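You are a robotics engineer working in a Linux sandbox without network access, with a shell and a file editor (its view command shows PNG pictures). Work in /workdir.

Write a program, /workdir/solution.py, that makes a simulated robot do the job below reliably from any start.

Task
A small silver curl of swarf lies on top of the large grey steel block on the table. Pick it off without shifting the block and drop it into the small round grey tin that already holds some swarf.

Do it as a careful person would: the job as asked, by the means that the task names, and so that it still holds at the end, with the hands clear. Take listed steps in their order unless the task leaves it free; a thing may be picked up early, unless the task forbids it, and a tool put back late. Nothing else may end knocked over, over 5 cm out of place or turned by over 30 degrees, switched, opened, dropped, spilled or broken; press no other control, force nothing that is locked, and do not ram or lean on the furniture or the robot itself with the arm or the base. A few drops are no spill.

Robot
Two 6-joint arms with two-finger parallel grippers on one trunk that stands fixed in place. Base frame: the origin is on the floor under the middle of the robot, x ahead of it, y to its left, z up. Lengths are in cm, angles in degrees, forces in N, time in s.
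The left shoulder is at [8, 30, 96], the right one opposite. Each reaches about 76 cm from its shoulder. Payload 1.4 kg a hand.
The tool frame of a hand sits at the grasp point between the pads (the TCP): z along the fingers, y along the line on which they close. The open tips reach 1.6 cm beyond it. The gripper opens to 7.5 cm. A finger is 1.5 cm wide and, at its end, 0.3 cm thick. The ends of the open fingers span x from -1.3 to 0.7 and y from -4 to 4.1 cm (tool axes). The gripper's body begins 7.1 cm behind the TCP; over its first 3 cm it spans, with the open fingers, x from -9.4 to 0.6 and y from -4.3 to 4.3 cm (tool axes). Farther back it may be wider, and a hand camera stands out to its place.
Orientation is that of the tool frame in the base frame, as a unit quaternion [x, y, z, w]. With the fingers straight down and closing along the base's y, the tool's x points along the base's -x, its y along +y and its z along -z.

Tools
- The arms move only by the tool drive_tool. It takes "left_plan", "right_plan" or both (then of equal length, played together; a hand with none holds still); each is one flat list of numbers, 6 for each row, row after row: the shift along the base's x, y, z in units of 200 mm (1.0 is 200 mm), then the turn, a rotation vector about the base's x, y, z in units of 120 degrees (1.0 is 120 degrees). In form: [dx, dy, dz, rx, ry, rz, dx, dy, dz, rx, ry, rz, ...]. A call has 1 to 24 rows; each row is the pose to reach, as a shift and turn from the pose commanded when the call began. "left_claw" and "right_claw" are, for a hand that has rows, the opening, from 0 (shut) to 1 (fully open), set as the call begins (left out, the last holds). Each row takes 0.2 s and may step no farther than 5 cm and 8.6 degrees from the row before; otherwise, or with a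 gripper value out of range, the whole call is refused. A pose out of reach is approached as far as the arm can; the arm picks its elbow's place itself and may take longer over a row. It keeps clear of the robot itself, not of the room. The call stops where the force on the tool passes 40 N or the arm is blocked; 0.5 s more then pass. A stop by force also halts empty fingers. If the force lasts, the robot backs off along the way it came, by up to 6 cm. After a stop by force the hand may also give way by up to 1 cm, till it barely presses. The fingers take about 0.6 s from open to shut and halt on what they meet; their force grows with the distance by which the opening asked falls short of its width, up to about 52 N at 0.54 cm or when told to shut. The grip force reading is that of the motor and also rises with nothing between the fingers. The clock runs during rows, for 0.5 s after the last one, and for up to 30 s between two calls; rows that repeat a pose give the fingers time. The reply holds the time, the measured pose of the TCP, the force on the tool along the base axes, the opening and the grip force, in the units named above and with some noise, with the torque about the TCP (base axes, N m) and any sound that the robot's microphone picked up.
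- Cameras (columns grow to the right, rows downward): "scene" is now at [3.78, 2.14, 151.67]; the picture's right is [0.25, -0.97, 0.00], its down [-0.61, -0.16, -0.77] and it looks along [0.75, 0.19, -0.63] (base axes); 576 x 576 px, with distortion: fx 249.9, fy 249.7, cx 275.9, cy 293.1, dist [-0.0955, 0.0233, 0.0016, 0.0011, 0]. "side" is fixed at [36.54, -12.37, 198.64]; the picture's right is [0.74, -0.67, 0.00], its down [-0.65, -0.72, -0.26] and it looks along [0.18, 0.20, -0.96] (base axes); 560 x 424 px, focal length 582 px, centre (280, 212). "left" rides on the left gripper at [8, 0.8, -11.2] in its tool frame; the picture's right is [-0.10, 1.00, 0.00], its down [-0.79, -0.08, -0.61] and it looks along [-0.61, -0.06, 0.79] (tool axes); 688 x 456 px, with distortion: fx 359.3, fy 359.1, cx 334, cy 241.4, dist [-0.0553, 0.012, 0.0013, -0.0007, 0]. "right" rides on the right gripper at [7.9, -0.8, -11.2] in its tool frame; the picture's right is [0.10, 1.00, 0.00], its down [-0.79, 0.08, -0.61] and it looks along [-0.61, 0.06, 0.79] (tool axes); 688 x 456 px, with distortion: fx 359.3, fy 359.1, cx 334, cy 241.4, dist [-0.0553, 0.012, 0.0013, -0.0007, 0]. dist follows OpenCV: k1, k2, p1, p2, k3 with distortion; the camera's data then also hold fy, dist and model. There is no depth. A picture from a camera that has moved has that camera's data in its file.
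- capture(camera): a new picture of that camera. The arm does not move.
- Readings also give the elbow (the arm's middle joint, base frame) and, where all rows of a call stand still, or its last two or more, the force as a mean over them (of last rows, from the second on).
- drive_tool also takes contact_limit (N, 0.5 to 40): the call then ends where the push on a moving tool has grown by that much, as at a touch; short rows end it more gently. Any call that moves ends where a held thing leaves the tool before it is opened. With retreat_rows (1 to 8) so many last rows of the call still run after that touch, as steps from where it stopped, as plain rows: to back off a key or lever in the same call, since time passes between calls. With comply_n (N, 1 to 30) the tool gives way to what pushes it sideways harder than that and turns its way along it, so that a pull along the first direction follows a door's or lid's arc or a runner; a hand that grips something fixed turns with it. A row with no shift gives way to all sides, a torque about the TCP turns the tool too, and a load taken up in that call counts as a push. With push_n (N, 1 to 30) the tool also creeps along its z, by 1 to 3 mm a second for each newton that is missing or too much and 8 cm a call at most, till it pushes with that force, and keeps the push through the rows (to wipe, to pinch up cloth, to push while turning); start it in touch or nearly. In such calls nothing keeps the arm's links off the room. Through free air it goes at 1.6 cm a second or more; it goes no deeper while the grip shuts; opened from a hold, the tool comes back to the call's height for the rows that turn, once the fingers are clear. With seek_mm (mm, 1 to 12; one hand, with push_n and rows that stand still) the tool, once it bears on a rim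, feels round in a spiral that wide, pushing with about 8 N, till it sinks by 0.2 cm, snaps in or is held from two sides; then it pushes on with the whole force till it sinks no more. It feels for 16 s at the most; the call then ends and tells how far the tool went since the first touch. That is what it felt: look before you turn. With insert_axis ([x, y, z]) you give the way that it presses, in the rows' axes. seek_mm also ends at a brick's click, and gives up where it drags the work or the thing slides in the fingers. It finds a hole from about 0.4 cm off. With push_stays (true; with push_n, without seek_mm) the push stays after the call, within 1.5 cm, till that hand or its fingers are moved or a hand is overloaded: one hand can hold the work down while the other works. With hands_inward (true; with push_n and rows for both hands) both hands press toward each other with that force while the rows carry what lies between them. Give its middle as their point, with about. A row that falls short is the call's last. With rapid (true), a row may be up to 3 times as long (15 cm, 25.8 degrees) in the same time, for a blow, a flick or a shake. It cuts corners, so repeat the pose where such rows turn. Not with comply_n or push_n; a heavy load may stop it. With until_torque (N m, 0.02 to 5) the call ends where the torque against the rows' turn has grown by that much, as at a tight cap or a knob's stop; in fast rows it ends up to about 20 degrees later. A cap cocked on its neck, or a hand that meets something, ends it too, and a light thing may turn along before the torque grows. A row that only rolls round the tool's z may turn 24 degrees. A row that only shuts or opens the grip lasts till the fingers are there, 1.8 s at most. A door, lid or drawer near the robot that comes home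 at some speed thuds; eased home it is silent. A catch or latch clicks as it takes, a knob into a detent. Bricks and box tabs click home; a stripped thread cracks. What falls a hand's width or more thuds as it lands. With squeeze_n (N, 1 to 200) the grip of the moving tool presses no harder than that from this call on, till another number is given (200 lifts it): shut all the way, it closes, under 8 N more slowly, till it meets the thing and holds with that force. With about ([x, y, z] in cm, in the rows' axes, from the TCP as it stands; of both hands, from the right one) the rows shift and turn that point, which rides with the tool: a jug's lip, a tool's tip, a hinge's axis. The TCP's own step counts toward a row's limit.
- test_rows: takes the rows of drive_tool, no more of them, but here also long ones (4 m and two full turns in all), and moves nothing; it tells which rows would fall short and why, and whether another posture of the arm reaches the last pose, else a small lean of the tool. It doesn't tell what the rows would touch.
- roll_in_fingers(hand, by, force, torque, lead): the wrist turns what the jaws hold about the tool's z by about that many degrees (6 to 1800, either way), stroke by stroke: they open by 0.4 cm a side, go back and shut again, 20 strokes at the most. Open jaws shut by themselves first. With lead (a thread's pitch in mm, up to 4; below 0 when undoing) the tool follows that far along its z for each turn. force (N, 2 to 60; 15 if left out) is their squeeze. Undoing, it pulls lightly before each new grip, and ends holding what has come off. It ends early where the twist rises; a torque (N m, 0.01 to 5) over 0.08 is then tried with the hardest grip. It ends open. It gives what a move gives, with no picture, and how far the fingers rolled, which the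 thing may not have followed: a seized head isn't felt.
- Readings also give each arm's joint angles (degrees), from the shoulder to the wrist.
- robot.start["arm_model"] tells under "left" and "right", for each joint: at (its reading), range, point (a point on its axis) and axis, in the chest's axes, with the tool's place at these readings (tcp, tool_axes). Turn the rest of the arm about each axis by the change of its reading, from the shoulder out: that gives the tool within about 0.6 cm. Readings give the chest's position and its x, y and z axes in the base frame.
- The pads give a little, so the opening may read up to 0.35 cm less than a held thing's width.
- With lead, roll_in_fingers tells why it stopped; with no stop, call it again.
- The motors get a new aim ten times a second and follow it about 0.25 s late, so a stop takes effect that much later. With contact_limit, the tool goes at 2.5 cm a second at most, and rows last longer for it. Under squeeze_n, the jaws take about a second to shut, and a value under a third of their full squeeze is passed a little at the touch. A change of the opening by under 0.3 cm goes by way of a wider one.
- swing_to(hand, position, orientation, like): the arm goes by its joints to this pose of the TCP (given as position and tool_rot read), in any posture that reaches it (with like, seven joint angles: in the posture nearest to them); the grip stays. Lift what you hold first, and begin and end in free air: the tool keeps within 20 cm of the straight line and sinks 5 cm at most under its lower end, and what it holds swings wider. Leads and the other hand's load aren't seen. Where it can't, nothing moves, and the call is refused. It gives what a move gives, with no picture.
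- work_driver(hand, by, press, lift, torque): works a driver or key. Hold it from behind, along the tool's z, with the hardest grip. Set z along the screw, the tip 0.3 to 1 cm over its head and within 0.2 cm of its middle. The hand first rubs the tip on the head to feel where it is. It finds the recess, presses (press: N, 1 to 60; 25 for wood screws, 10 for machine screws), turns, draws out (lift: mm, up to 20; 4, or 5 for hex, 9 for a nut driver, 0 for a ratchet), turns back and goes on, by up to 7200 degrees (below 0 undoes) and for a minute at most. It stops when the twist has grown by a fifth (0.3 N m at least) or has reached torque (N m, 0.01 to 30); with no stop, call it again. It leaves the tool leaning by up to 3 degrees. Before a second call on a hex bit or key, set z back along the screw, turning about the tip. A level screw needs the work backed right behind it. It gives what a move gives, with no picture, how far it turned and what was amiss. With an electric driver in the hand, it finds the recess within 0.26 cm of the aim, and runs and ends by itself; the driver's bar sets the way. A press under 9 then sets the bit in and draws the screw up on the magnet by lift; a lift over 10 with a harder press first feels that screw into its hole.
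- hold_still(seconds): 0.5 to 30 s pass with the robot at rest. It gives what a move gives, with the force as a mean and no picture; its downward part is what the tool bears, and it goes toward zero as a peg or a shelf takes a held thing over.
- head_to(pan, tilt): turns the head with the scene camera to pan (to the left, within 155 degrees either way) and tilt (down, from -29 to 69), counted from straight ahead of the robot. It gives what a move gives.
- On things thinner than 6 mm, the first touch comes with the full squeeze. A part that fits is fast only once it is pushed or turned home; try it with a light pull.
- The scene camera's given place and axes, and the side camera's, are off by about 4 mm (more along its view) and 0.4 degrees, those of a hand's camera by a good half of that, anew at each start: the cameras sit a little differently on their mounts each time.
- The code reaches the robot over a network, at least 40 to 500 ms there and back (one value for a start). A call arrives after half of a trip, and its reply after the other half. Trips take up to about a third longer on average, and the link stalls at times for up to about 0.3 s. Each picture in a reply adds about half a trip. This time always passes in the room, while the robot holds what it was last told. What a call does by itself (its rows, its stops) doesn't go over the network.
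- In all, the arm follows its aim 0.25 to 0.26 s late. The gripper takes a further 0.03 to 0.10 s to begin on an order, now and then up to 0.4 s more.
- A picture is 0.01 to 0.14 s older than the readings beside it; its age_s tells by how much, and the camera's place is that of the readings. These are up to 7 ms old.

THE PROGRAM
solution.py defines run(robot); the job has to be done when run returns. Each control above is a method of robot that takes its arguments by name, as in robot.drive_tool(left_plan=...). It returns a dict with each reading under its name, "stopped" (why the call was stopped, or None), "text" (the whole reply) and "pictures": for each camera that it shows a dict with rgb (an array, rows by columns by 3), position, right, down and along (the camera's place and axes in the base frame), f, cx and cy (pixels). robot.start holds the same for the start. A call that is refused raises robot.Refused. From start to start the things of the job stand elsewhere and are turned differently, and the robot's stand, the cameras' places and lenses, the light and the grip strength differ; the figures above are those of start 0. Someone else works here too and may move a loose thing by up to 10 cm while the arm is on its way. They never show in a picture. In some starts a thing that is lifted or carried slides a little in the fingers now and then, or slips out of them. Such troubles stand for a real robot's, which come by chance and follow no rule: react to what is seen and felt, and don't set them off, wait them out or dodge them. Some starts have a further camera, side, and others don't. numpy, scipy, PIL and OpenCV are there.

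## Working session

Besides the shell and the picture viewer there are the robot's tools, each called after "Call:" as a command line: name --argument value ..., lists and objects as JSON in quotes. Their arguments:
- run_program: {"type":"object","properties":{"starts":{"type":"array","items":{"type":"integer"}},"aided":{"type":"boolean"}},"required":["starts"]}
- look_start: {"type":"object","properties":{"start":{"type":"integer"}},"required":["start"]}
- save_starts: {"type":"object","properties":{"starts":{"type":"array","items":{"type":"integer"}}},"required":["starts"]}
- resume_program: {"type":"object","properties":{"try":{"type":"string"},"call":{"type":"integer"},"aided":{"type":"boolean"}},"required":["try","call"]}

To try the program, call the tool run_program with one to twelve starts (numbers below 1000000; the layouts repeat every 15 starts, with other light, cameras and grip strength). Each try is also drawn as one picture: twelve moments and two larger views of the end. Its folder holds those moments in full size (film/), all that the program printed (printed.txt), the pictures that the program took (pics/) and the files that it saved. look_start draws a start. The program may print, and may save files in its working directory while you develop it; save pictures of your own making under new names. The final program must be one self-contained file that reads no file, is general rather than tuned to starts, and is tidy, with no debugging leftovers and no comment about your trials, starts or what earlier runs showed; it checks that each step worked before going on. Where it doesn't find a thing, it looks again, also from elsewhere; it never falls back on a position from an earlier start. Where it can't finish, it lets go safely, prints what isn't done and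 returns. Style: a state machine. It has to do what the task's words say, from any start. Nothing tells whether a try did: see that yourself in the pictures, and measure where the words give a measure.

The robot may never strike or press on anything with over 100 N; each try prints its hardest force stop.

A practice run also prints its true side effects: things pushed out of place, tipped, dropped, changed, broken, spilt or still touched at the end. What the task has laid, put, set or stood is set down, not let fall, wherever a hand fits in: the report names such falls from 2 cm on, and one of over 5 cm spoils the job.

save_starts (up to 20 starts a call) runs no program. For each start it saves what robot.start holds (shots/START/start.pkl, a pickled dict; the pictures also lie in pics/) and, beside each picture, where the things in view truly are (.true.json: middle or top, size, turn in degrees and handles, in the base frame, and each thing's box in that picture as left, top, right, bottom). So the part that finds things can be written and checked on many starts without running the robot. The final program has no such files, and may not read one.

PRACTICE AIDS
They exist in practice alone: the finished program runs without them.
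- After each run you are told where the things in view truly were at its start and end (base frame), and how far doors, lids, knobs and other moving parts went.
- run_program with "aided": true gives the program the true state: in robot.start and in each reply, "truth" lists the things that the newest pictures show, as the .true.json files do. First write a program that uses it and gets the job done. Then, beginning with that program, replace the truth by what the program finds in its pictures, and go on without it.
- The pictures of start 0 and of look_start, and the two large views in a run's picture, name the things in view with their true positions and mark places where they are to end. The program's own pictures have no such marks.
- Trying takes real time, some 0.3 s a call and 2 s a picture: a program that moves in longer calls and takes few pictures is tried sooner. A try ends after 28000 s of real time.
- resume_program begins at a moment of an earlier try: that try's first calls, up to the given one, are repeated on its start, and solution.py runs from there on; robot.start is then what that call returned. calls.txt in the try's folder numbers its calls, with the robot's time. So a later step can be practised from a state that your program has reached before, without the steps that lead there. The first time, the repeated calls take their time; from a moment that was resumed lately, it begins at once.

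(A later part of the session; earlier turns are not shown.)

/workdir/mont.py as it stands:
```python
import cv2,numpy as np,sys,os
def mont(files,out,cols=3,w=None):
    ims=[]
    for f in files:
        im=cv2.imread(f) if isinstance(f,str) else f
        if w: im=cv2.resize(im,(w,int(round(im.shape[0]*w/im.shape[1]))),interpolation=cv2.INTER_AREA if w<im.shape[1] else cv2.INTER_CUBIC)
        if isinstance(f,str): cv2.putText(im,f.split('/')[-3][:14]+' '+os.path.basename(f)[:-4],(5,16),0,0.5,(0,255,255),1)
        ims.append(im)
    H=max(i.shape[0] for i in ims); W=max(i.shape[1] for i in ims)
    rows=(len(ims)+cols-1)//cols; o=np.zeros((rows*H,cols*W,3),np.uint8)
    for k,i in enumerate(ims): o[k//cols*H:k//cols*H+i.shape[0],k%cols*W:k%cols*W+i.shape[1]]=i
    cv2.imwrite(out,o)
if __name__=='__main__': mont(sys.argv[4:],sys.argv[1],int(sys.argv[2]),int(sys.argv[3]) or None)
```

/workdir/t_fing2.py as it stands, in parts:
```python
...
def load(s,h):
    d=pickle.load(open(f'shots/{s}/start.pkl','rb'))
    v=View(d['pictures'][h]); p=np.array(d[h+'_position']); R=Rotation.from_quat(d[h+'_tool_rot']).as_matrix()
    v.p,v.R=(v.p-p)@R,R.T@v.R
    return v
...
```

View /workdir/runs/009_start34/film.png

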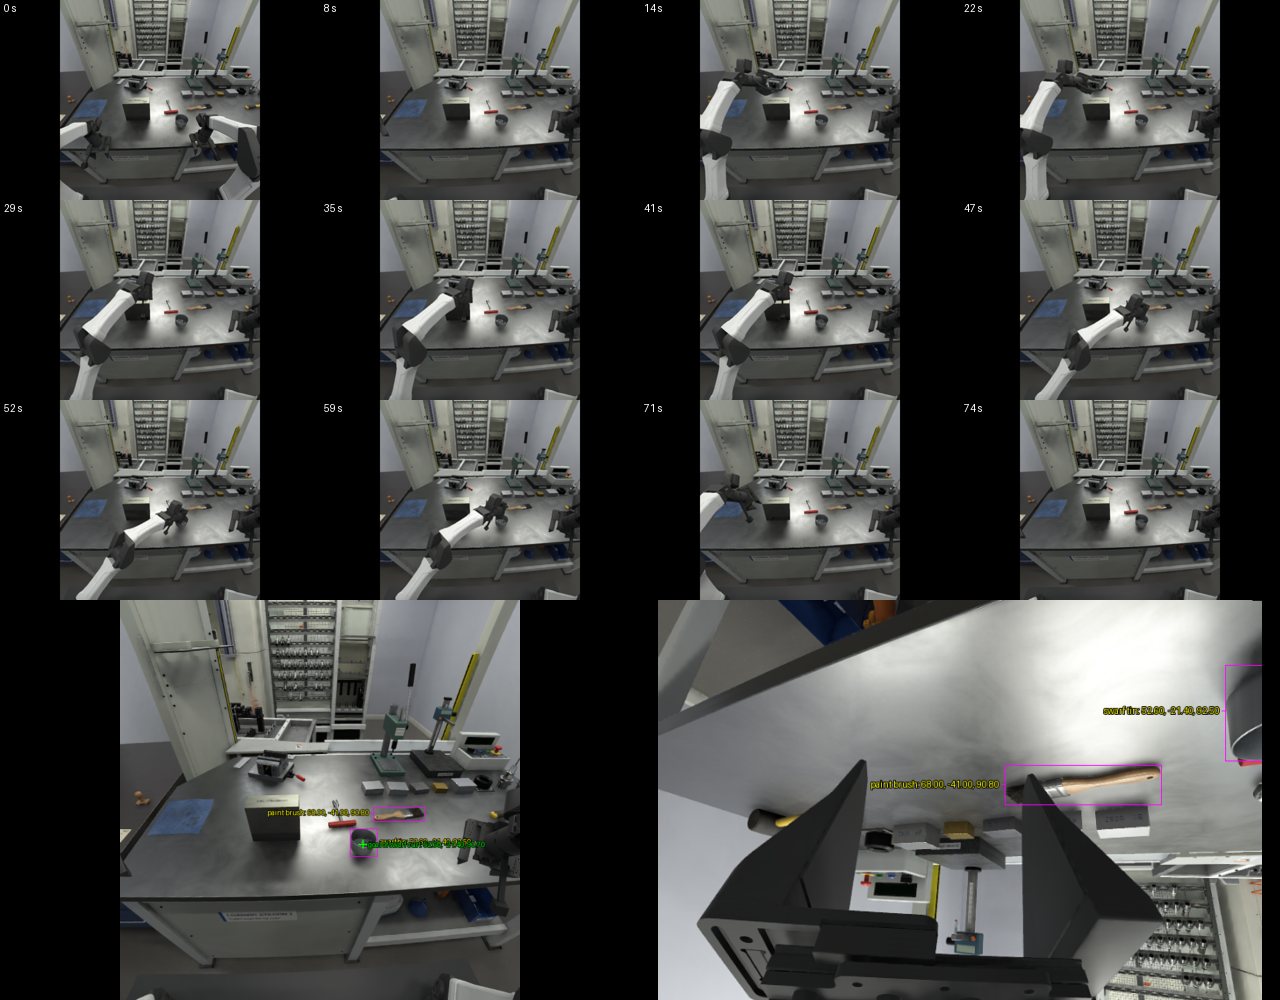

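Call:
run_program --starts '[31,32,33,35,36,38,39,40,41,42,43,44]'

```text
start 31: the program ran to its end; ended at 74 s after 31 calls; force stops 0; side effects: none; picture: runs/010_start31/film.png
truly, at the start (base frame, cm): swarf curl middle [54.4, 14.0, 107.1], turned -90.0 degrees; swarf tin middle [50.5, -8.0, 92.5], turned 20.0 degrees; swarf curl middle [51.2, -9.9, 90.9], turned 11.0 degrees; large grey steel block middle [56.1, 20.0, 98.3], turned -90.0 degrees; swarf curl middle [51.0, -8.5, 90.9], turned 17.0 degrees; swarf curl middle [50.3, -7.3, 90.9], turned 23.0 degrees; swarf curl middle [50.1, -6.0, 90.9], turned 29.0 degrees; red T-handle vice wrench middle [66.0, -5.1, 91.2], turned -85.0 degrees; paint brush middle [73.0, -36.0, 90.8], turned -82.0 degrees
truly, at the end (base frame, cm): swarf curl middle [51.2, -8.1, 92.0], turned -133.0 degrees; swarf tin middle [50.5, -8.0, 92.5], turned 20.0 degrees; large grey steel block middle [56.1, 20.0, 98.3], turned -90.0 degrees; swarf curl middle [51.2, -9.9, 90.9], turned 11.0 degrees; swarf curl middle [51.0, -8.5, 90.9], turned 17.0 degrees
Done: the curl is in the tin.

start 32: the program ran to its end; ended at 83 s after 29 calls; force stops 0; side effects: none; picture: runs/010_start32/film.png
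truly, at the start (base frame, cm): swarf curl middle [67.5, 9.0, 107.1], turned -90.0 degrees; swarf tin middle [49.5, -15.5, 92.5], turned 178.0 degrees; paint brush middle [68.0, -41.0, 90.8], turned -82.0 degrees; large grey steel block middle [69.2, 15.0, 98.3], turned -90.0 degrees
truly, at the end (base frame, cm): swarf curl middle [49.9, -16.2, 92.0], turned -135.0 degrees; swarf tin middle [49.3, -15.6, 92.5], turned 179.0 degrees; swarf curl middle [48.9, -17.7, 90.9], turned -172.0 degrees; swarf curl middle [49.3, -16.3, 90.9], turned -178.0 degrees; swarf curl middle [49.0, -14.9, 90.9], turned 176.0 degrees; swarf curl middle [49.3, -13.5, 90.9], turned 170.0 degrees; paint brush middle [68.0, -41.0, 90.8], turned -82.0 degrees; blue shop rag middle [72.2, 51.8, 90.1], its own corners [[60.6, 62.7, 90.1], [61.2, 40.9, 90.1], [83.2, 41.4, 90.1], [82.6, 63.2, 90.1]], 100% lying open
truly, parts that move: front vice jaw slides from -12 (shut) to 22 (open) mm: 0.4 at the start, 0.4 to 0.4 on the way, 0.4 at the end; red plate lock lever turns from 0 (shut) to 60 (open) degrees: 0 at the start, 0 to 0 on the way, 0 at the end; brass vice spindle turns from -3960 (shut) to 2160 (open) degrees: -65 at the start, -65 to -65 on the way, -65 at the end; back vice jaw slides from -12 (shut) to 22 (open) mm: 0.4 at the start, 0.4 to 0.4 on the way, 0.4 at the end
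Done: the curl is in the tin.

start 33: the program ran to its end; ended at 108 s after 48 calls; force stops 0; side effects: none; picture: runs/010_start33/film.png
truly, at the start (base frame, cm): swarf curl middle [66.4, 9.0, 107.1], turned -90.0 degrees; swarf tin middle [52.1, -10.8, 92.5], turned 137.0 degrees; swarf curl middle [50.5, -12.1, 90.9], turned 146.0 degrees; swarf curl middle [51.6, -11.3, 90.9], turned 140.0 degrees; swarf curl middle [52.3, -10.1, 90.9], turned 134.0 degrees; swarf curl middle [53.5, -9.3, 90.9], turned 128.0 degrees; paint brush middle [68.0, -41.0, 90.8], turned -82.0 degrees; large grey steel block middle [68.1, 15.0, 98.3], turned -90.0 degrees
truly, at the end (base frame, cm): swarf curl middle [54.4, -12.5, 90.9], turned -129.0 degrees; swarf tin middle [52.1, -10.8, 92.5], turned 137.0 degrees; paint brush middle [68.0, -41.0, 90.8], turned -82.0 degrees; swarf curl middle [50.5, -12.1, 90.9], turned 146.0 degrees; swarf curl middle [51.7, -11.4, 90.9], turned 140.0 degrees; swarf curl middle [52.3, -10.1, 90.9], turned 134.0 degrees; blue shop rag middle [72.2, 51.8, 90.1], its own corners [[60.6, 62.7, 90.1], [61.2, 40.9, 90.1], [83.2, 41.4, 90.1], [82.6, 63.2, 90.1]], 100% lying open
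truly, parts that move: front vice jaw slides from -12 (shut) to 22 (open) mm: 0.4 at the start, 0.4 to 0.4 on the way, 0.4 at the end; red plate lock lever turns from 0 (shut) to 60 (open) degrees: 0 at the start, 0 to 0 on the way, 0 at the end; brass vice spindle turns from -3960 (shut) to 2160 (open) degrees: -65 at the start, -65 to -65 on the way, -65 at the end; back vice jaw slides from -12 (shut) to 22 (open) mm: 0.4 at the start, 0.4 to 0.4 on the way, 0.4 at the end
Setback: the fingers did not get hold of the curl.
Done: the curl is in the tin.

start 35: the program ran to its end; ended at 68 s after 29 calls; force stops 0; side effects: none; picture: runs/010_start35/film.png
truly, at the start (base frame, cm): swarf curl middle [47.8, 4.0, 107.1], turned -90.0 degrees; swarf tin middle [42.1, -11.5, 92.5], turned 57.0 degrees; swarf curl middle [41.5, -11.1, 90.9], turned 60.0 degrees; swarf curl middle [43.8, -12.6, 90.9], turned 48.0 degrees; swarf curl middle [42.8, -11.6, 90.9], turned 54.0 degrees; swarf curl middle [40.5, -10.1, 90.9], turned 66.0 degrees; large grey steel block middle [49.5, 10.0, 98.3], turned -90.0 degrees; red T-handle vice wrench middle [59.4, -15.1, 91.2], turned -85.0 degrees; paint brush middle [68.0, -46.0, 90.8], turned -82.0 degrees; blue shop rag middle [72.2, 46.8, 90.1], its own corners [[60.6, 57.7, 90.1], [61.2, 35.9, 90.1], [83.2, 36.4, 90.1], [82.6, 58.2, 90.1]], 100% lying open
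truly, at the end (base frame, cm): swarf curl middle [42.3, -12.2, 92.0], turned -140.0 degrees; swarf tin middle [42.1, -11.5, 92.5], turned 57.0 degrees; swarf curl middle [43.8, -12.6, 90.9], turned 48.0 degrees; swarf curl middle [42.8, -11.6, 90.9], turned 54.0 degrees; swarf curl middle [41.5, -11.1, 90.9], turned 60.0 degrees; large grey steel block middle [49.5, 10.0, 98.3], turned -90.0 degrees; swarf curl middle [40.5, -10.1, 90.9], turned 66.0 degrees; paint brush middle [68.0, -46.0, 90.8], turned -82.0 degrees; red T-handle vice wrench middle [59.4, -15.1, 91.2], turned -85.0 degrees; blue shop rag middle [72.2, 46.8, 90.1], its own corners [[60.6, 57.7, 90.1], [61.2, 35.9, 90.1], [83.2, 36.4, 90.1], [82.6, 58.2, 90.1]], 100% lying open
Done: the curl is in the tin.

start 36: the program ran to its end; ended at 67 s after 29 calls; force stops 0; side effects: none; picture: runs/010_start36/film.png
truly, at the start (base frame, cm): swarf curl middle [63.3, 16.1, 107.1], turned -90.0 degrees; swarf tin middle [46.3, 9.5, 92.5], turned 111.0 degrees; swarf curl middle [45.6, 9.2, 90.9], turned 114.0 degrees; swarf curl middle [46.8, 10.0, 90.9], turned 108.0 degrees; swarf curl middle [48.2, 10.2, 90.9], turned 102.0 degrees; large grey steel block middle [65.0, 22.1, 98.3], turned -90.0 degrees
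truly, at the end (base frame, cm): swarf curl middle [46.3, 9.4, 92.0], turned -118.0 degrees; swarf tin middle [46.3, 9.5, 92.5], turned 111.0 degrees; swarf curl middle [44.3, 9.0, 90.9], turned 120.0 degrees; swarf curl middle [46.9, 9.9, 90.9], turned 108.0 degrees; swarf curl middle [45.8, 9.2, 90.9], turned 114.0 degrees; swarf curl middle [48.2, 10.2, 90.9], turned 102.0 degrees; large grey steel block middle [65.0, 22.1, 98.3], turned -90.0 degrees
truly, parts that move: front vice jaw slides from -12 (shut) to 22 (open) mm: 0.4 at the start, 0.4 to 0.4 on the way, 0.4 at the end
Done: the curl is in the tin.

start 38: the program ran to its end; ended at 76 s after 29 calls; force stops 0; side effects: none; picture: runs/010_start38/film.png
truly, at the start (base frame, cm): swarf curl middle [49.2, 9.0, 107.1], turned -90.0 degrees; swarf tin middle [42.3, -9.3, 92.5], turned -54.0 degrees; swarf curl middle [40.7, -10.5, 90.9], turned -63.0 degrees; swarf curl middle [42.0, -9.9, 90.9], turned -57.0 degrees; swarf curl middle [42.9, -8.9, 90.9], turned -51.0 degrees; swarf curl middle [44.1, -8.3, 90.9], turned -45.0 degrees; large grey steel block middle [50.9, 15.0, 98.3], turned -90.0 degrees; red T-handle vice wrench middle [60.8, -10.1, 91.2], turned -85.0 degrees; paint brush middle [68.0, -41.0, 90.8], turned -82.0 degrees
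truly, at the end (base frame, cm): swarf curl middle [41.2, -7.8, 90.9], turned -132.0 degrees; swarf tin middle [42.3, -9.3, 92.5], turned -54.0 degrees; large grey steel block middle [50.9, 15.0, 98.3], turned -90.0 degrees; swarf curl middle [40.7, -10.5, 90.9], turned -63.0 degrees; swarf curl middle [42.0, -9.9, 90.9], turned -57.0 degrees; paint brush middle [68.0, -41.0, 90.8], turned -82.0 degrees; swarf curl middle [42.9, -9.0, 90.9], turned -49.0 degrees; swarf curl middle [44.1, -8.3, 90.9], turned -45.0 degrees
Done: the curl is in the tin.

start 39: the program ran to its end; ended at 72 s after 30 calls; force stops 0; side effects: none; picture: runs/010_start39/film.png
truly, at the start (base frame, cm): swarf curl middle [53.3, 3.5, 107.1], turned -90.0 degrees; swarf tin middle [44.1, -25.0, 92.5], turned -50.0 degrees; swarf curl middle [42.6, -26.3, 90.9], turned -59.0 degrees; large grey steel block middle [55.0, 9.5, 98.3], turned -90.0 degrees; swarf curl middle [45.9, -23.9, 90.9], turned -41.0 degrees; paint brush middle [63.0, -36.0, 90.8], turned -82.0 degrees
truly, at the end (base frame, cm): swarf curl middle [44.4, -24.8, 92.0], turned -143.0 degrees; swarf tin middle [44.1, -25.0, 92.5], turned -50.0 degrees; swarf curl middle [42.6, -26.3, 90.9], turned -59.0 degrees; swarf curl middle [43.8, -25.6, 90.9], turned -53.0 degrees; swarf curl middle [44.6, -24.5, 90.9], turned -47.0 degrees; swarf curl middle [45.9, -23.8, 90.9], turned -44.0 degrees; paint brush middle [63.0, -36.0, 90.8], turned -82.0 degrees; blue shop rag middle [67.2, 56.8, 90.1], its own corners [[55.6, 67.7, 90.1], [56.2, 45.9, 90.1], [78.2, 46.4, 90.1], [77.6, 68.2, 90.1]], 100% lying open; large grey steel block middle [55.0, 9.5, 98.3], turned -90.0 degrees
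truly, parts that move: red plate lock lever turns from 0 (shut) to 60 (open) degrees: 0 at the start, 0 to 0 on the way, 0 at the end
Done: the curl is in the tin.

start 40: the program ran to its end; ended at 68 s after 29 calls; force stops 0; side effects: none; picture: runs/010_start40/film.png
truly, at the start (base frame, cm): swarf curl middle [64.6, 9.0, 107.1], turned -90.0 degrees; swarf tin middle [54.5, -14.3, 92.5], turned -153.0 degrees; swarf curl middle [55.2, -16.3, 90.9], turned -144.0 degrees; swarf curl middle [53.9, -13.9, 90.9], turned -156.0 degrees; swarf curl middle [54.8, -14.9, 90.9], turned -150.0 degrees; paint brush middle [68.0, -41.0, 90.8], turned -82.0 degrees; large grey steel block middle [66.3, 15.0, 98.3], turned -90.0 degrees
truly, at the end (base frame, cm): swarf curl middle [54.6, -14.7, 92.0], turned -131.0 degrees; swarf tin middle [54.5, -14.3, 92.5], turned -153.0 degrees; paint brush middle [68.0, -41.0, 90.8], turned -82.0 degrees; swarf curl middle [55.2, -16.3, 90.9], turned -144.0 degrees; swarf curl middle [54.8, -14.9, 90.9], turned -149.0 degrees; swarf curl middle [53.9, -13.9, 90.9], turned -156.0 degrees; swarf curl middle [53.6, -12.5, 90.9], turned -162.0 degrees
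truly, parts that move: front vice jaw slides from -12 (shut) to 22 (open) mm: 0.4 at the start, 0.4 to 0.4 on the way, 0.4 at the end; red plate lock lever turns from 0 (shut) to 60 (open) degrees: 0 at the start, 0 to 0 on the way, 0 at the end; brass vice spindle turns from -3960 (shut) to 2160 (open) degrees: -65 at the start, -65 to -65 on the way, -65 at the end
Done: the curl is in the tin.

start 41: the program ran to its end; ended at 76 s after 35 calls; force stops 0; side effects: none; picture: runs/010_start41/film.png
truly, at the start (base frame, cm): swarf curl middle [62.6, 14.0, 107.1], turned -90.0 degrees; swarf tin middle [54.4, -13.7, 92.5], turned 124.0 degrees; large grey steel block middle [64.3, 20.0, 98.3], turned -90.0 degrees; paint brush middle [63.0, -36.0, 90.8], turned -82.0 degrees
truly, at the end (base frame, cm): swarf curl middle [54.2, -13.9, 92.0], turned -132.0 degrees; swarf tin middle [54.4, -13.7, 92.5], turned 124.0 degrees; paint brush middle [63.0, -36.0, 90.8], turned -82.0 degrees; swarf curl middle [53.8, -14.1, 90.9], turned 127.0 degrees; swarf curl middle [54.8, -13.1, 90.9], turned 121.0 degrees; blue shop rag middle [67.2, 56.8, 90.1], its own corners [[55.6, 67.7, 90.1], [56.2, 45.9, 90.1], [78.2, 46.4, 90.1], [77.6, 68.2, 90.1]], 100% lying open; large grey steel block middle [64.3, 20.0, 98.3], turned -90.0 degrees; swarf curl middle [56.1, -12.6, 90.9], turned 115.0 degrees
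truly, parts that move: front vice jaw slides from -12 (shut) to 22 (open) mm: 0.4 at the start, 0.4 to 0.4 on the way, 0.4 at the end; red plate lock lever turns from 0 (shut) to 60 (open) degrees: 0 at the start, 0 to 0 on the way, 0 at the end; brass vice spindle turns from -3960 (shut) to 2160 (open) degrees: -65 at the start, -65 to -65 on the way, -65 at the end; back vice jaw slides from -12 (shut) to 22 (open) mm: 0.4 at the start, 0.4 to 0.4 on the way, 0.4 at the end
Done: the curl is in the tin.

start 42: the program ran to its end; ended at 70 s after 29 calls; force stops 0; side effects: none; picture: runs/010_start42/film.png
truly, at the start (base frame, cm): swarf curl middle [51.1, 14.0, 107.1], turned -90.0 degrees; swarf tin middle [43.4, -8.7, 92.5], turned -13.0 degrees; swarf curl middle [42.9, -10.6, 90.9], turned -22.0 degrees; swarf curl middle [43.5, -9.4, 90.9], turned -16.0 degrees; swarf curl middle [43.6, -8.0, 90.9], turned -10.0 degrees; large grey steel block middle [52.8, 20.0, 98.3], turned -90.0 degrees; swarf curl middle [44.2, -6.8, 90.9], turned -4.0 degrees; paint brush middle [68.0, -36.0, 90.8], turned -82.0 degrees; red T-handle vice wrench middle [62.7, -5.1, 91.2], turned -85.0 degrees
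truly, at the end (base frame, cm): swarf curl middle [43.1, -8.6, 92.0], turned -137.0 degrees; swarf tin middle [43.4, -8.7, 92.5], turned -13.0 degrees; large grey steel block middle [52.8, 20.0, 98.3], turned -90.0 degrees; swarf curl middle [42.9, -10.6, 90.9], turned -22.0 degrees; swarf curl middle [43.5, -9.5, 90.9], turned -17.0 degrees; paint brush middle [68.0, -36.0, 90.8], turned -82.0 degrees; swarf curl middle [43.6, -8.0, 90.9], turned -10.0 degrees; swarf curl middle [44.2, -6.8, 90.9], turned -4.0 degrees
Done: the curl is in the tin.

start 43: the program ran to its end; ended at 72 s after 29 calls; force stops 0; side effects: none; picture: runs/010_start43/film.png
truly, at the start (base frame, cm): swarf curl middle [67.8, 9.0, 107.1], turned -90.0 degrees; swarf tin middle [45.6, -5.5, 92.5], turned -116.0 degrees; swarf curl middle [44.9, -5.5, 90.9], turned -119.0 degrees; swarf curl middle [43.8, -4.6, 90.9], turned -125.0 degrees; swarf curl middle [47.3, -6.7, 90.9], turned -107.0 degrees; swarf curl middle [46.2, -5.8, 90.9], turned -113.0 degrees; paint brush middle [68.0, -41.0, 90.8], turned -82.0 degrees; large grey steel block middle [69.5, 15.0, 98.3], turned -90.0 degrees
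truly, at the end (base frame, cm): swarf curl middle [46.2, -6.3, 92.0], turned -135.0 degrees; swarf tin middle [45.6, -5.5, 92.5], turned -116.0 degrees; paint brush middle [68.0, -41.0, 90.8], turned -82.0 degrees; swarf curl middle [47.3, -6.7, 90.9], turned -107.0 degrees; swarf curl middle [44.9, -5.5, 90.9], turned -119.0 degrees; swarf curl middle [46.2, -5.8, 90.9], turned -113.0 degrees; swarf curl middle [43.8, -4.6, 90.9], turned -125.0 degrees
truly, parts that move: front vice jaw slides from -12 (shut) to 22 (open) mm: 0.4 at the start, 0.4 to 0.4 on the way, 0.4 at the end; red plate lock lever turns from 0 (shut) to 60 (open) degrees: 0 at the start, 0 to 0 on the way, 0 at the end; brass vice spindle turns from -3960 (shut) to 2160 (open) degrees: -65 at the start, -65 to -65 on the way, -65 at the end; back vice jaw slides from -12 (shut) to 22 (open) mm: 0.4 at the start, 0.4 to 0.4 on the way, 0.4 at the end
Done: the curl is in the tin.

start 44: the program ran to its end; ended at 70 s after 30 calls; force stops 0; side effects: none; picture: runs/010_start44/film.png
truly, at the start (base frame, cm): swarf curl middle [52.0, 9.0, 107.1], turned -90.0 degrees; swarf tin middle [43.5, -18.6, 92.5], turned 159.0 degrees; swarf curl middle [42.5, -20.4, 90.9], turned 168.0 degrees; swarf curl middle [43.3, -19.3, 90.9], turned 162.0 degrees; swarf curl middle [43.5, -17.9, 90.9], turned 156.0 degrees; swarf curl middle [44.2, -16.7, 90.9], turned 150.0 degrees; large grey steel block middle [53.7, 15.0, 98.3], turned -90.0 degrees; red T-handle vice wrench middle [63.6, -10.1, 91.2], turned -85.0 degrees; paint brush middle [68.0, -41.0, 90.8], turned -82.0 degrees
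truly, at the end (base frame, cm): swarf curl middle [45.0, -20.1, 90.9], turned -125.0 degrees; swarf tin middle [43.5, -18.6, 92.5], turned 159.0 degrees; swarf curl middle [42.5, -20.4, 90.9], turned 168.0 degrees; swarf curl middle [43.3, -19.3, 90.9], turned 162.0 degrees; swarf curl middle [43.5, -17.9, 90.9], turned 156.0 degrees; swarf curl middle [44.2, -16.7, 90.9], turned 150.0 degrees; large grey steel block middle [53.7, 15.0, 98.3], turned -90.0 degrees; paint brush middle [68.0, -41.0, 90.8], turned -82.0 degrees
Done: the curl is in the tin.
```

```bash
cd /workdir && head -48 runs/010_start33/out.txt | tail -42 | cut -c1-170; echo; grep -A8 'find_tin 1[0-9]' runs/010_start32/out.txt | cut -c1-150; grep -h '!!' runs/0{09,10}_*/out.txt | sort | uniq -c | sort -rn | head; ls runs/010_start33/pics | grep png | tr '\n' ' '
```

```text
   route 3 3 up 0 down 0 [ 5. 44. 29. 39. 61. 78.]
   search 5 block_outline 0.71 [ 0.66 -0.79  3.31] [-0.   -6.64  1.18]
   blockfix 5 True [ 0.43  0.88 -2.8 ] [ 0.01  6.64 -1.28]
   curl 5 0.59 [ 68.01   8.89 107.15] -3.0 next ['0.39']
== 5 SEARCH_BLOCK -> APPROACH left curl [ 68.01   8.89 107.15] -3.0 az None pitch None tin [ 53.33 -11.23  95.  ] w 7.51 cpu 4.7
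   route 6 3 up 0 down 5 [ 27.  30.  55.  24. 114.   8.]
   search 8 block_outline 0.85 [ 0.65 -0.51 -1.91] [-1.87  0.8   1.97]
   blockfix 8 True [-0.52  1.44 -1.17] [ 2.    5.86 -3.23]
== 8 APPROACH -> GRASP left curl [ 68.01   8.89 107.15] -3.0 az -3 pitch 24 tin [ 53.33 -11.23  95.  ] w 4.68 cpu 0.9
   bring 9 [ 68.01   8.89 109.75] miss [0.01 0.16 1.85] w 4.68
   blockfix 10 False [-0.52  1.44 -1.17] [ 2.    5.86 -3.23]
   aligned False [-0.12  0.22  3.76]
   bring 11 [ 68.01   8.89 108.35] miss [ 0.21 -0.02  1.16] w 4.68
   blockfix 12 False [-0.52  1.44 -1.17] [ 2.    5.86 -3.23]
   aligned False [ 0.1  -0.01  2.12]
   bring 13 [ 68.01   8.89 106.85] miss [ 0.37 -0.13  1.22] w 4.68
   blockfix 14 False [-0.52  1.44 -1.17] [ 2.    5.86 -3.23]
   aligned False [ 0.3  -0.14  1.04]
   bring 15 [ 68.01   8.89 106.85] miss [ 0.35 -0.03  1.13] w 4.68
   blockfix 16 False [-0.52  1.44 -1.17] [ 2.    5.86 -3.23]
   aligned False [ 0.24 -0.03  0.91]
   bring 17 [ 68.01   8.89 106.85] miss [ 0.3  -0.07  1.  ] w 4.68
   blockfix 18 False [-0.52  1.44 -1.17] [ 2.    5.86 -3.23]
   aligned False [ 0.23 -0.07  0.79]
   bring 19 [ 68.01   8.89 106.85] miss [ 0.34 -0.08  0.97] w 4.68
   blockfix 20 False [-0.52  1.44 -1.17] [ 2.    5.86 -3.23]
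   aligned False [ 0.26 -0.08  0.74]
   bring 22 [ 67.33   8.83 110.8 ] miss [-0.34  0.45 -2.8 ] w 0.0
Setback: the fingers did not get hold of the curl.
== 22 GRASP -> SEARCH_BLOCK left curl [ 68.01   8.89 107.15] -3.0 az -3 pitch 24 tin [ 53.33 -11.23  95.  ] w 0.0 cpu 0.4
   route 22 3 up 0 down 0 [ 7. 37. 45. 23. 66. 82.]
   search 24 block_outline 0.98 [-2.7   1.97  0.91] [ 1.25  0.97 -2.36]
   blockfix 24 True [ 2.12 -0.39 -2.05] [ 0.66  4.89 -1.01]
   curl 24 0.83 [ 66.66   8.49 107.15] 3.0 next ['0.37']
== 24 SEARCH_BLOCK -> APPROACH left curl [ 66.66   8.49 107.15] 3.0 az -3 pitch 24 tin [ 53.33 -11.23  95.  ] w 0.0 cpu 5.2
   route 25 3 up 0 down 0 [ 30.  30.  52.  35. 120.  15.]
   search 27 block_outline 1.00 [ 0.29 -1.02 -0.44] [-1.68  0.87 -0.14]
   blockfix 27 True [ 1.73  0.42 -1.91] [ 2.35  4.04 -0.89]
== 27 APPROACH -> GRASP left curl [ 66.66   8.49 107.15] 3.0 az 3 pitch 28 tin [ 53.33 -11.23  95.  ] w 4.61 cpu 1.0
   bring 28 [ 66.66   8.49 109.75] miss [0.07 0.26 2.16] w 4.61
   blockfix 29 False [ 1.73  0.42 -1.91] [ 2.35  4.04 -0.89]
   aligned False [0.15 0.2  4.88]

   find_tin 17 [ 49.66 -15.02  95.  ]
   route 17 3 up 5 down 0 [48. 52. 30. 47. 93.  2.]
   search 19 tin_outline 0.94 [ 0.25 -1.   -0.44] [0.22 2.14 0.19]
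== 19 CARRY -> RELEASE left curl [ 68.21   9.44 107.15] 0.0 az -46 pitch 44 tin [ 49.91 -16.02  95.  ] w 2.31 cpu 1.3
   bring 20 [ 50.33 -16.45  97.5 ] miss [ 0.09  0.1  -1.95] w 2.31
   search 21 tin_outline 0.79 [-0.03  0.24  0.25] [-1.36  1.58 -2.05]
   bring 22 [ 50.3  -16.21  93.32] miss [ 0.42 -0.21 -1.22] w 2.31
   bring 24 [ 50.66 -16.38  97.07] miss [ 0.02 -0.07 -1.08] w 3.32
== 24 RELEASE -> CHECK left curl [ 68.21   9.44 107.15] 0.0 az -46 pitch 44 tin [ 49.88 -15.78  95.  ] w 3.32 cpu 0.4
000_left.png 000_right.png 000_scene.png 000_side.png 004_scene.png 007_left.png 011_left.png 014_left.png 016_left.png 018_left.png 021_left.png 023_left.png 026_left.png 031_left.png 035_left.png 038_left.png 040_left.png 043_left.png 047_scene.png 049_left.png 052_left.png 061_left.png 
```

```bash
cd /workdir && python3 mont.py view/a.png 4 480 $(ls runs/010_start33/pics/*_left.png | sed -n 2,13p)
```

```text
(no output)
```

View /workdir/view/a.png

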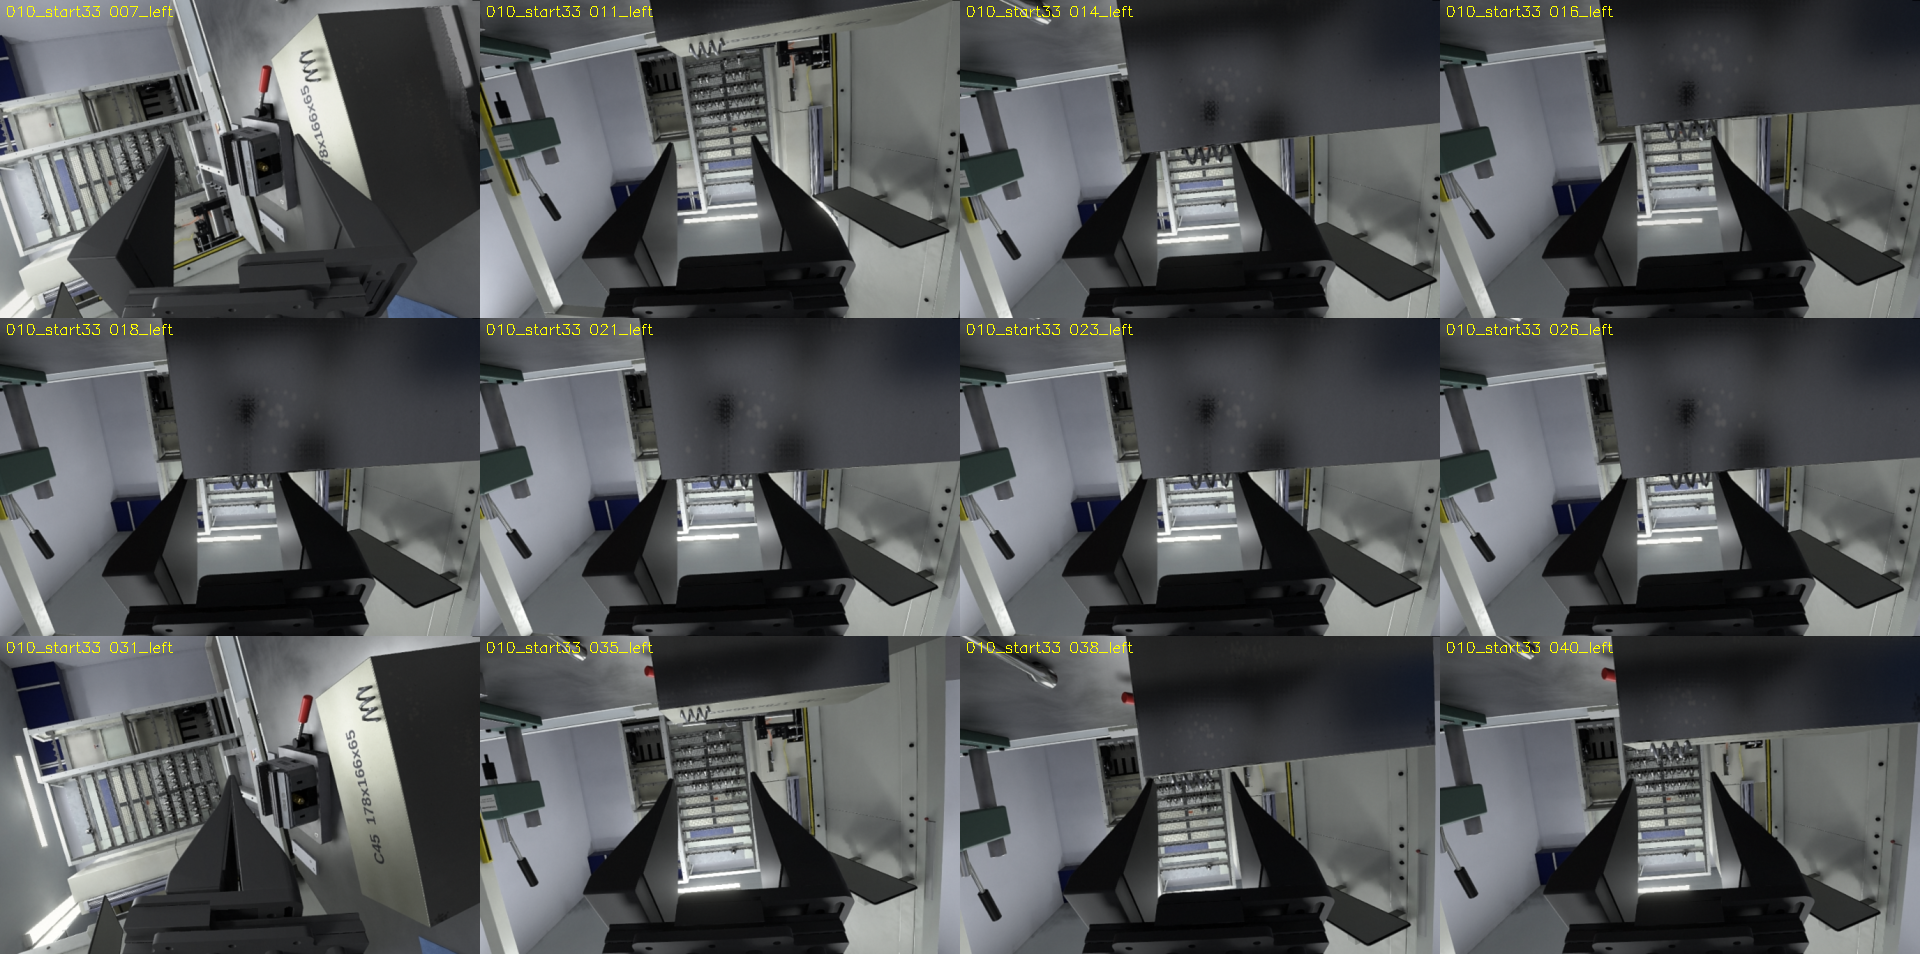

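```bash
cd /workdir && cat > t_log.py <<'E'
import pickle,sys,numpy as np
from scipy.spatial.transform import Rotation
np.set_printoptions(precision=2,suppress=True,linewidth=220)
log=pickle.load(open(sys.argv[1]+'/log.pkl','rb')); side=sys.argv[4] if len(sys.argv)>4 else 'left'
for i in range(int(sys.argv[2]),min(len(log),int(sys.argv[3])+1)):
    n,k,r=log[i]
    if n=='drive_tool':
        P=np.array(k.get(side+'_plan',[0]*6)).reshape(-1,6)
        print(i,'t',r['clock'],'rows z',P[:,2]*20,'x',P[-1,0]*20,'->',r[side+'_position'],'q',r[side+'_joint angles'],'F',r[side+'_contact_force'],r['stopped'] or '')
    elif n=='capture':
        p=list(r['pictures'].values())[0]; print(i,'   cap',np.array(p['position']),np.array(p['along']),'age',p.get('age_s'))
E
python3 t_log.py runs/010_start33 7 14; python3 t_log.py runs/010_start33 26 36; sed -n 46,62p runs/010_start33/out.txt | cut -c1-120
```

```text
7 t 26.7 rows z [ 0.48  0.58  0.54  0.49  0.46  0.47  0.53  0.63  0.8   1.02  1.29  1.62  2.01  2.45 -0.01 -2.78 -3.74 -3.74] x -3.6029429684409138 -> [61.36, 8.28, 115.74] q [27.4, 29.6, 0.0, 55.1, 23.9, 113.8, 6.9] F [-1.7, 1.8, -1.3] 
8    cap [ 48.3    9.87 111.43] [ 0.93 -0.11  0.35] age 0.119
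9 t 29.5 rows z [ 0.08 -0.65 -2.03 -3.29 -3.74 -3.74] x 6.1626500711361984 -> [67.61, 7.68, 113.45] q [25.0, 49.4, 0.0, 27.9, 30.0, 113.1, 9.5] F [-10.7, 4.5, -5.5] 
10    cap [ 54.45   8.54 108.37] [ 0.93 -0.05  0.35] age 0.117
11 t 31.7 rows z [1.41 1.43 0.84 0.3  0.13 0.13] x -0.18132134502566544 -> [67.81, 7.49, 111.37] q [25.1, 46.9, 0.0, 37.0, 24.1, 113.3, 9.7] F [8.9, -4.0, 4.7] 
12    cap [ 54.68   8.27 106.7 ] [ 0.93 -0.05  0.35] age 0.127
13 t 34.3 rows z [ 0.04 -0.29 -0.76 -1.24 -1.72 -2.08 -2.2  -2.2 ] x 0.022325340818198924 -> [67.97, 7.39, 109.92] q [25.2, 45.1, 0.0, 44.1, 18.4, 113.3, 10.0] F [5.4, -2.1, 3.5] 
14    cap [ 54.93   8.07 105.41] [ 0.93 -0.04  0.37] age 0.129
26 t 62.9 rows z [ 0.17 -0.36 -1.11 -1.78 -2.38 -2.91 -3.37 -3.76 -4.07 -4.29 -4.42 -4.46 -4.4  -4.29 -4.24 -4.24] x -6.9639618712262745 -> [58.43, 8.97, 114.94] q [28.7, 29.5, 0.0, 50.3, 37.9, 117.6, 14.0] F [2.4, -1.2, 0.6] 
27    cap [ 44.89   9.4  112.33] [ 0.97 -0.02  0.23] age 0.127
28 t 65.8 rows z [-0.73 -1.44 -2.44 -3.37 -3.72 -3.72] x 6.06635915405316 -> [64.08, 8.3, 114.57] q [26.4, 47.7, 0.0, 22.6, 43.7, 116.6, 15.1] F [-8.9, 3.5, -3.5] 
29    cap [ 50.83   8.05 111.17] [0.96 0.02 0.29] age 0.122
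30 t 68.5 rows z [ 1.03  0.85  0.14 -0.7  -1.35 -1.57 -1.57] x -0.4440358477310724 -> [63.83, 8.27, 111.73] q [26.4, 43.5, 0.0, 35.2, 38.2, 116.2, 15.5] F [1.2, -1.8, 2.8] 
31    cap [ 50.22   8.2  108.69] [0.97 0.01 0.23] age 0.127
32 t 70.9 rows z [ 0.14 -0.01 -0.39 -0.82 -1.16 -1.27 -1.27] x 0.1412503849146276 -> [64.21, 7.89, 109.88] q [26.6, 41.9, 0.0, 42.8, 32.0, 116.4, 15.5] F [6.1, -3.7, 3.9] 
33    cap [ 50.67   7.84 107.09] [0.97 0.01 0.24] age 0.116
34 t 74.7 rows z [0. 0. 0. 0. 0. 0.] x 0.0 -> [63.94, 8.09, 109.84] q [26.7, 41.2, 0.0, 43.8, 32.1, 117.1, 15.7] F [-5.1, 4.0, 0.6] 
35 t 76.6 rows z [-0.54 -0.2   0.63  1.29  1.51  1.51] x -0.6786849144361611 -> [63.15, 8.06, 111.25] q [27.0, 44.3, 0.0, 33.2, 41.8, 116.5, 15.8] F [-6.7, 4.5, -3.8] 
36    cap [  3.3    0.24 150.3 ] [ 0.66  0.02 -0.75] age 0.111
   bring 28 [ 66.66   8.49 109.75] miss [0.07 0.26 2.16] w 4.61
   blockfix 29 False [ 1.73  0.42 -1.91] [ 2.35  4.04 -0.89]
   aligned False [0.15 0.2  4.88]
   bring 30 [ 66.66   8.49 108.35] miss [-0.22  0.24  0.68] w 4.61
   blockfix 31 True [ 1.76  0.54 -1.88] [ 2.03  4.02 -0.87]
   aligned False [-0.29  0.35  1.54]
   bring 32 [ 66.66   8.49 106.85] miss [ 0.19 -0.03  0.36] w 4.61
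   blockfix 33 True [ 1.76  0.51 -1.96] [ 2.27  4.02 -0.85]
   aligned True [ 0.13 -0.02  0.05]
   bring 35 [ 65.58   8.6  110.08] miss [ 0.18  0.02 -1.62] w 2.32
== 35 GRASP -> CARRY left curl [ 66.66   8.49 107.15] 3.0 az 3 pitch 28 tin [ 53.33 -11.23  95.  ] w 2.32 cpu 0.3
   find_tin 36 [ 53.33 -11.24  95.  ]
   route 36 3 up 5 down 0 [43. 53. 26. 52. 93.  1.]
   search 38 tin_outline 0.90 [ 0.57 -1.02 -0.08] [-0.66  1.16  0.63]
== 38 CARRY -> RELEASE left curl [ 66.66   8.49 107.15] 3.0 az -41 pitch 46 tin [ 53.9  -12.26  95.  ] w 2.32 cpu 1.3
   bring 39 [ 54.35 -12.65  97.5 ] miss [ 0.25 -0.07 -1.33] w 2.32
   search 40 tin_outline 0.86 [0.04 0.01 0.1 ] [-1.27  0.48 -2.61]
```

```bash
cd /workdir && sed -n 25,31p runs/010_start33/calls.txt | cut -c1-150; python3 - <<'E'
import pickle
log=pickle.load(open('runs/010_start33/log.pkl','rb'))
plan=log[28][1]['left_plan']
open('solution.py','w').write(f'''
import numpy as np
def run(robot):
    r=robot.drive_tool(left_plan={plan})
    print(r['clock'],r['left_position'],r['left_joint angles'])
    for i in range(8):
        c=robot.capture(camera='left'); p=c['pictures']['left']; print(c.get('clock'),p['position'],p.get('age_s'))
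    for i in range(3):
        r=robot.hold_still(seconds=0.5); print(r['clock'],r['left_position'],r['left_joint angles'],r['left_contact_force'])
    robot.capture(camera='left')
''')
E
```

```text
25 59.0 s drive_tool
26 62.9 s drive_tool
27 63.1 s capture
28 65.8 s drive_tool
29 66.0 s capture
30 68.5 s drive_tool
31 68.7 s capture
```

Call:
resume_program --try "010_start33" --call 27

```text
start 33: the program ran to its end; ended at 72 s after 13 calls; force stops 0; side effects: none; picture: runs/011_start33/film.png
truly, at the start (base frame, cm): swarf curl middle [66.4, 9.0, 107.1], turned -90.0 degrees; swarf tin middle [52.1, -10.8, 92.5], turned 137.0 degrees; swarf curl middle [50.5, -12.1, 90.9], turned 146.0 degrees; swarf curl middle [51.6, -11.3, 90.9], turned 140.0 degrees; swarf curl middle [52.3, -10.1, 90.9], turned 134.0 degrees; swarf curl middle [53.5, -9.3, 90.9], turned 128.0 degrees; paint brush middle [68.0, -41.0, 90.8], turned -82.0 degrees; large grey steel block middle [68.1, 15.0, 98.3], turned -90.0 degrees
truly, at the end (base frame, cm): swarf curl middle [65.4, 8.9, 107.1], turned -88.0 degrees; swarf tin middle [52.1, -10.8, 92.5], turned 137.0 degrees; large grey steel block middle [68.1, 15.0, 98.3], turned -90.0 degrees; swarf curl middle [53.5, -9.3, 90.9], turned 128.0 degrees; red T-handle vice wrench middle [78.0, -10.1, 91.2], turned -85.0 degrees; swarf curl middle [52.3, -10.1, 90.9], turned 134.0 degrees; swarf curl middle [51.6, -11.3, 90.9], turned 140.0 degrees; swarf curl middle [50.5, -12.1, 90.9], turned 146.0 degrees; front vice jaw middle [101.0, 16.4, 99.6], slid to 0.04 (shut -1.2, open 2.2); red plate lock lever middle [98.1, 2.4, 92.3], turned to 0.0 degrees (shut 0.0, open 60.0); paint brush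 middle [68.0, -41.0, 90.8], turned -82.0 degrees; brass vice spindle middle [104.7, 15.1, 96.9], turned to -65.0 degrees (shut -3960.0, open 2160.0); steel centring vice middle [105.0, 15.0, 94.5], turned -109.0 degrees
truly, parts that move: front vice jaw slides from -12 (shut) to 22 (open) mm: 0.4 at the start, 0.4 to 0.4 on the way, 0.4 at the end; red plate lock lever turns from 0 (shut) to 60 (open) degrees: 0 at the start, 0 to 0 on the way, 0 at the end; brass vice spindle turns from -3960 (shut) to 2160 (open) degrees: -65 at the start, -65 to -65 on the way, -65 at the end; back vice jaw slides from -12 (shut) to 22 (open) mm: 0.4 at the start, 0.4 to 0.4 on the way, 0.4 at the end
65.3 [64.24, 8.2, 114.52] [26.4, 48.2, 0.0, 21.8, 43.6, 116.5, 15.0]
None [ 50.81   8.08 110.73] 0.1
None [ 50.49   8.25 110.15] 0.122
None [ 50.41   8.3  110.09] 0.101
None [ 50.4    8.3  110.09] 0.124
None [ 50.42   8.28 110.31] 0.103
None [ 50.42   8.28 110.31] 0.126
None [ 50.42   8.28 110.31] 0.105
None [ 50.42   8.28 110.31] 0.104
68.8 [63.94, 8.35, 113.13] [26.4, 48.7, 0.0, 22.1, 45.6, 116.5, 15.0] [-7.0, 2.4, -2.5]
70.0 [63.95, 8.35, 113.13] [26.4, 48.8, 0.0, 22.1, 45.6, 116.5, 15.0] [-7.5, 3.7, -3.3]
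71.2 [63.95, 8.36, 113.13] [26.4, 48.8, 0.0, 22.1, 45.6, 116.5, 15.0] [-7.5, 3.0, -2.9]
```

```bash
cd /workdir && python3 mont.py view/a.png 4 400 $(ls runs/011_start33/pics/*_left.png | tail -9 | head -8)
```

```text
(no output)
```

View /workdir/view/a.png

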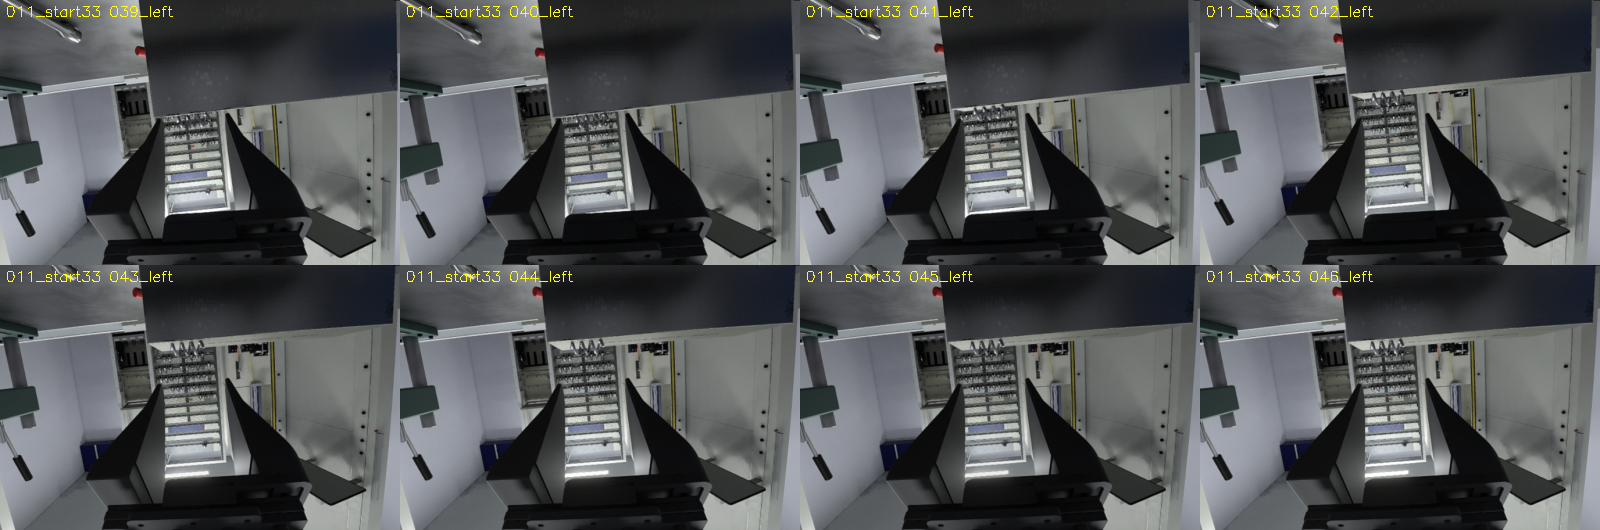

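```bash
cd /workdir && python3 - <<'E'
import pickle,numpy as np
log=pickle.load(open('runs/010_start33/log.pkl','rb'))
P=np.vstack([np.zeros(6),np.array(log[28][1]['left_plan']).reshape(-1,6)])
t=np.linspace(0,5,14)[1:]
Q=np.array([np.interp(t,np.arange(7),c) for c in P.T]).T
Q=np.vstack([Q,Q[-1]])
open('solution.py','w').write(f'''
import numpy as np
def run(robot):
    r=robot.drive_tool(left_plan={Q.ravel().tolist()})
    print(r['clock'],r['left_position'],r['left_joint angles'])
    for i in range(8):
        c=robot.capture(camera='left'); p=c['pictures']['left']; print(c.get('clock'),p['position'],p.get('age_s'))
    r=robot.hold_still(seconds=0.5); print(r['clock'],r['left_position'],r['left_joint angles'],r['left_contact_force'])
''')
E
```

```text
(no output)
```

Call:
resume_program --try "010_start33" --call 27

```text
start 33: the program ran to its end; ended at 70 s after 10 calls; force stops 0; side effects: none; picture: runs/012_start33/film.png
truly, at the start (base frame, cm): swarf curl middle [66.4, 9.0, 107.1], turned -90.0 degrees; swarf tin middle [52.1, -10.8, 92.5], turned 137.0 degrees; swarf curl middle [50.5, -12.1, 90.9], turned 146.0 degrees; swarf curl middle [51.6, -11.3, 90.9], turned 140.0 degrees; swarf curl middle [52.3, -10.1, 90.9], turned 134.0 degrees; swarf curl middle [53.5, -9.3, 90.9], turned 128.0 degrees; paint brush middle [68.0, -41.0, 90.8], turned -82.0 degrees; large grey steel block middle [68.1, 15.0, 98.3], turned -90.0 degrees
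truly, at the end (base frame, cm): swarf curl middle [65.4, 8.9, 107.1], turned -88.0 degrees; swarf tin middle [52.1, -10.8, 92.5], turned 137.0 degrees; large grey steel block middle [68.1, 15.0, 98.3], turned -90.0 degrees; swarf curl middle [53.5, -9.3, 90.9], turned 128.0 degrees; red T-handle vice wrench middle [78.0, -10.1, 91.2], turned -85.0 degrees; swarf curl middle [52.3, -10.1, 90.9], turned 134.0 degrees; swarf curl middle [51.6, -11.3, 90.9], turned 140.0 degrees; swarf curl middle [50.5, -12.1, 90.9], turned 146.0 degrees; red plate lock lever middle [98.1, 2.4, 92.3], turned to 0.0 degrees (shut 0.0, open 60.0); front vice jaw middle [101.0, 16.4, 99.6], slid to 0.04 (shut -1.2, open 2.2); paint brush middle [68.0, -41.0, 90.8], turned -82.0 degrees; brass vice spindle middle [104.7, 15.1, 96.9], turned to -65.0 degrees (shut -3960.0, open 2160.0); steel centring vice middle [105.0, 15.0, 94.5], turned -109.0 degrees
truly, parts that move: front vice jaw slides from -12 (shut) to 22 (open) mm: 0.4 at the start, 0.4 to 0.4 on the way, 0.4 at the end; red plate lock lever turns from 0 (shut) to 60 (open) degrees: 0 at the start, 0 to 0 on the way, 0 at the end; brass vice spindle turns from -3960 (shut) to 2160 (open) degrees: -65 at the start, -65 to -65 on the way, -65 at the end
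66.7 [63.99, 8.28, 112.52] [26.5, 49.3, 0.0, 22.0, 46.0, 116.5, 14.9]
None [ 50.45   8.26 109.92] 0.129
None [ 50.45   8.26 110.02] 0.108
None [ 50.49   8.28 110.12] 0.097
None [ 50.45   8.34 109.5 ] 0.11
None [ 50.44   8.34 109.5 ] 0.099
None [ 50.45   8.34 109.5 ] 0.121
None [ 50.45   8.34 109.5 ] 0.11
None [ 50.45   8.35 109.5 ] 0.123
70.2 [64.05, 8.35, 111.93] [26.3, 50.3, 0.0, 20.7, 47.2, 116.3, 15.0] [-8.6, 3.6, -5.7]
```

```bash
cd /workdir && python3 mont.py view/a.png 4 400 $(ls runs/012_start33/pics/*_left.png | tail -8)
```

```text
(no output)
```

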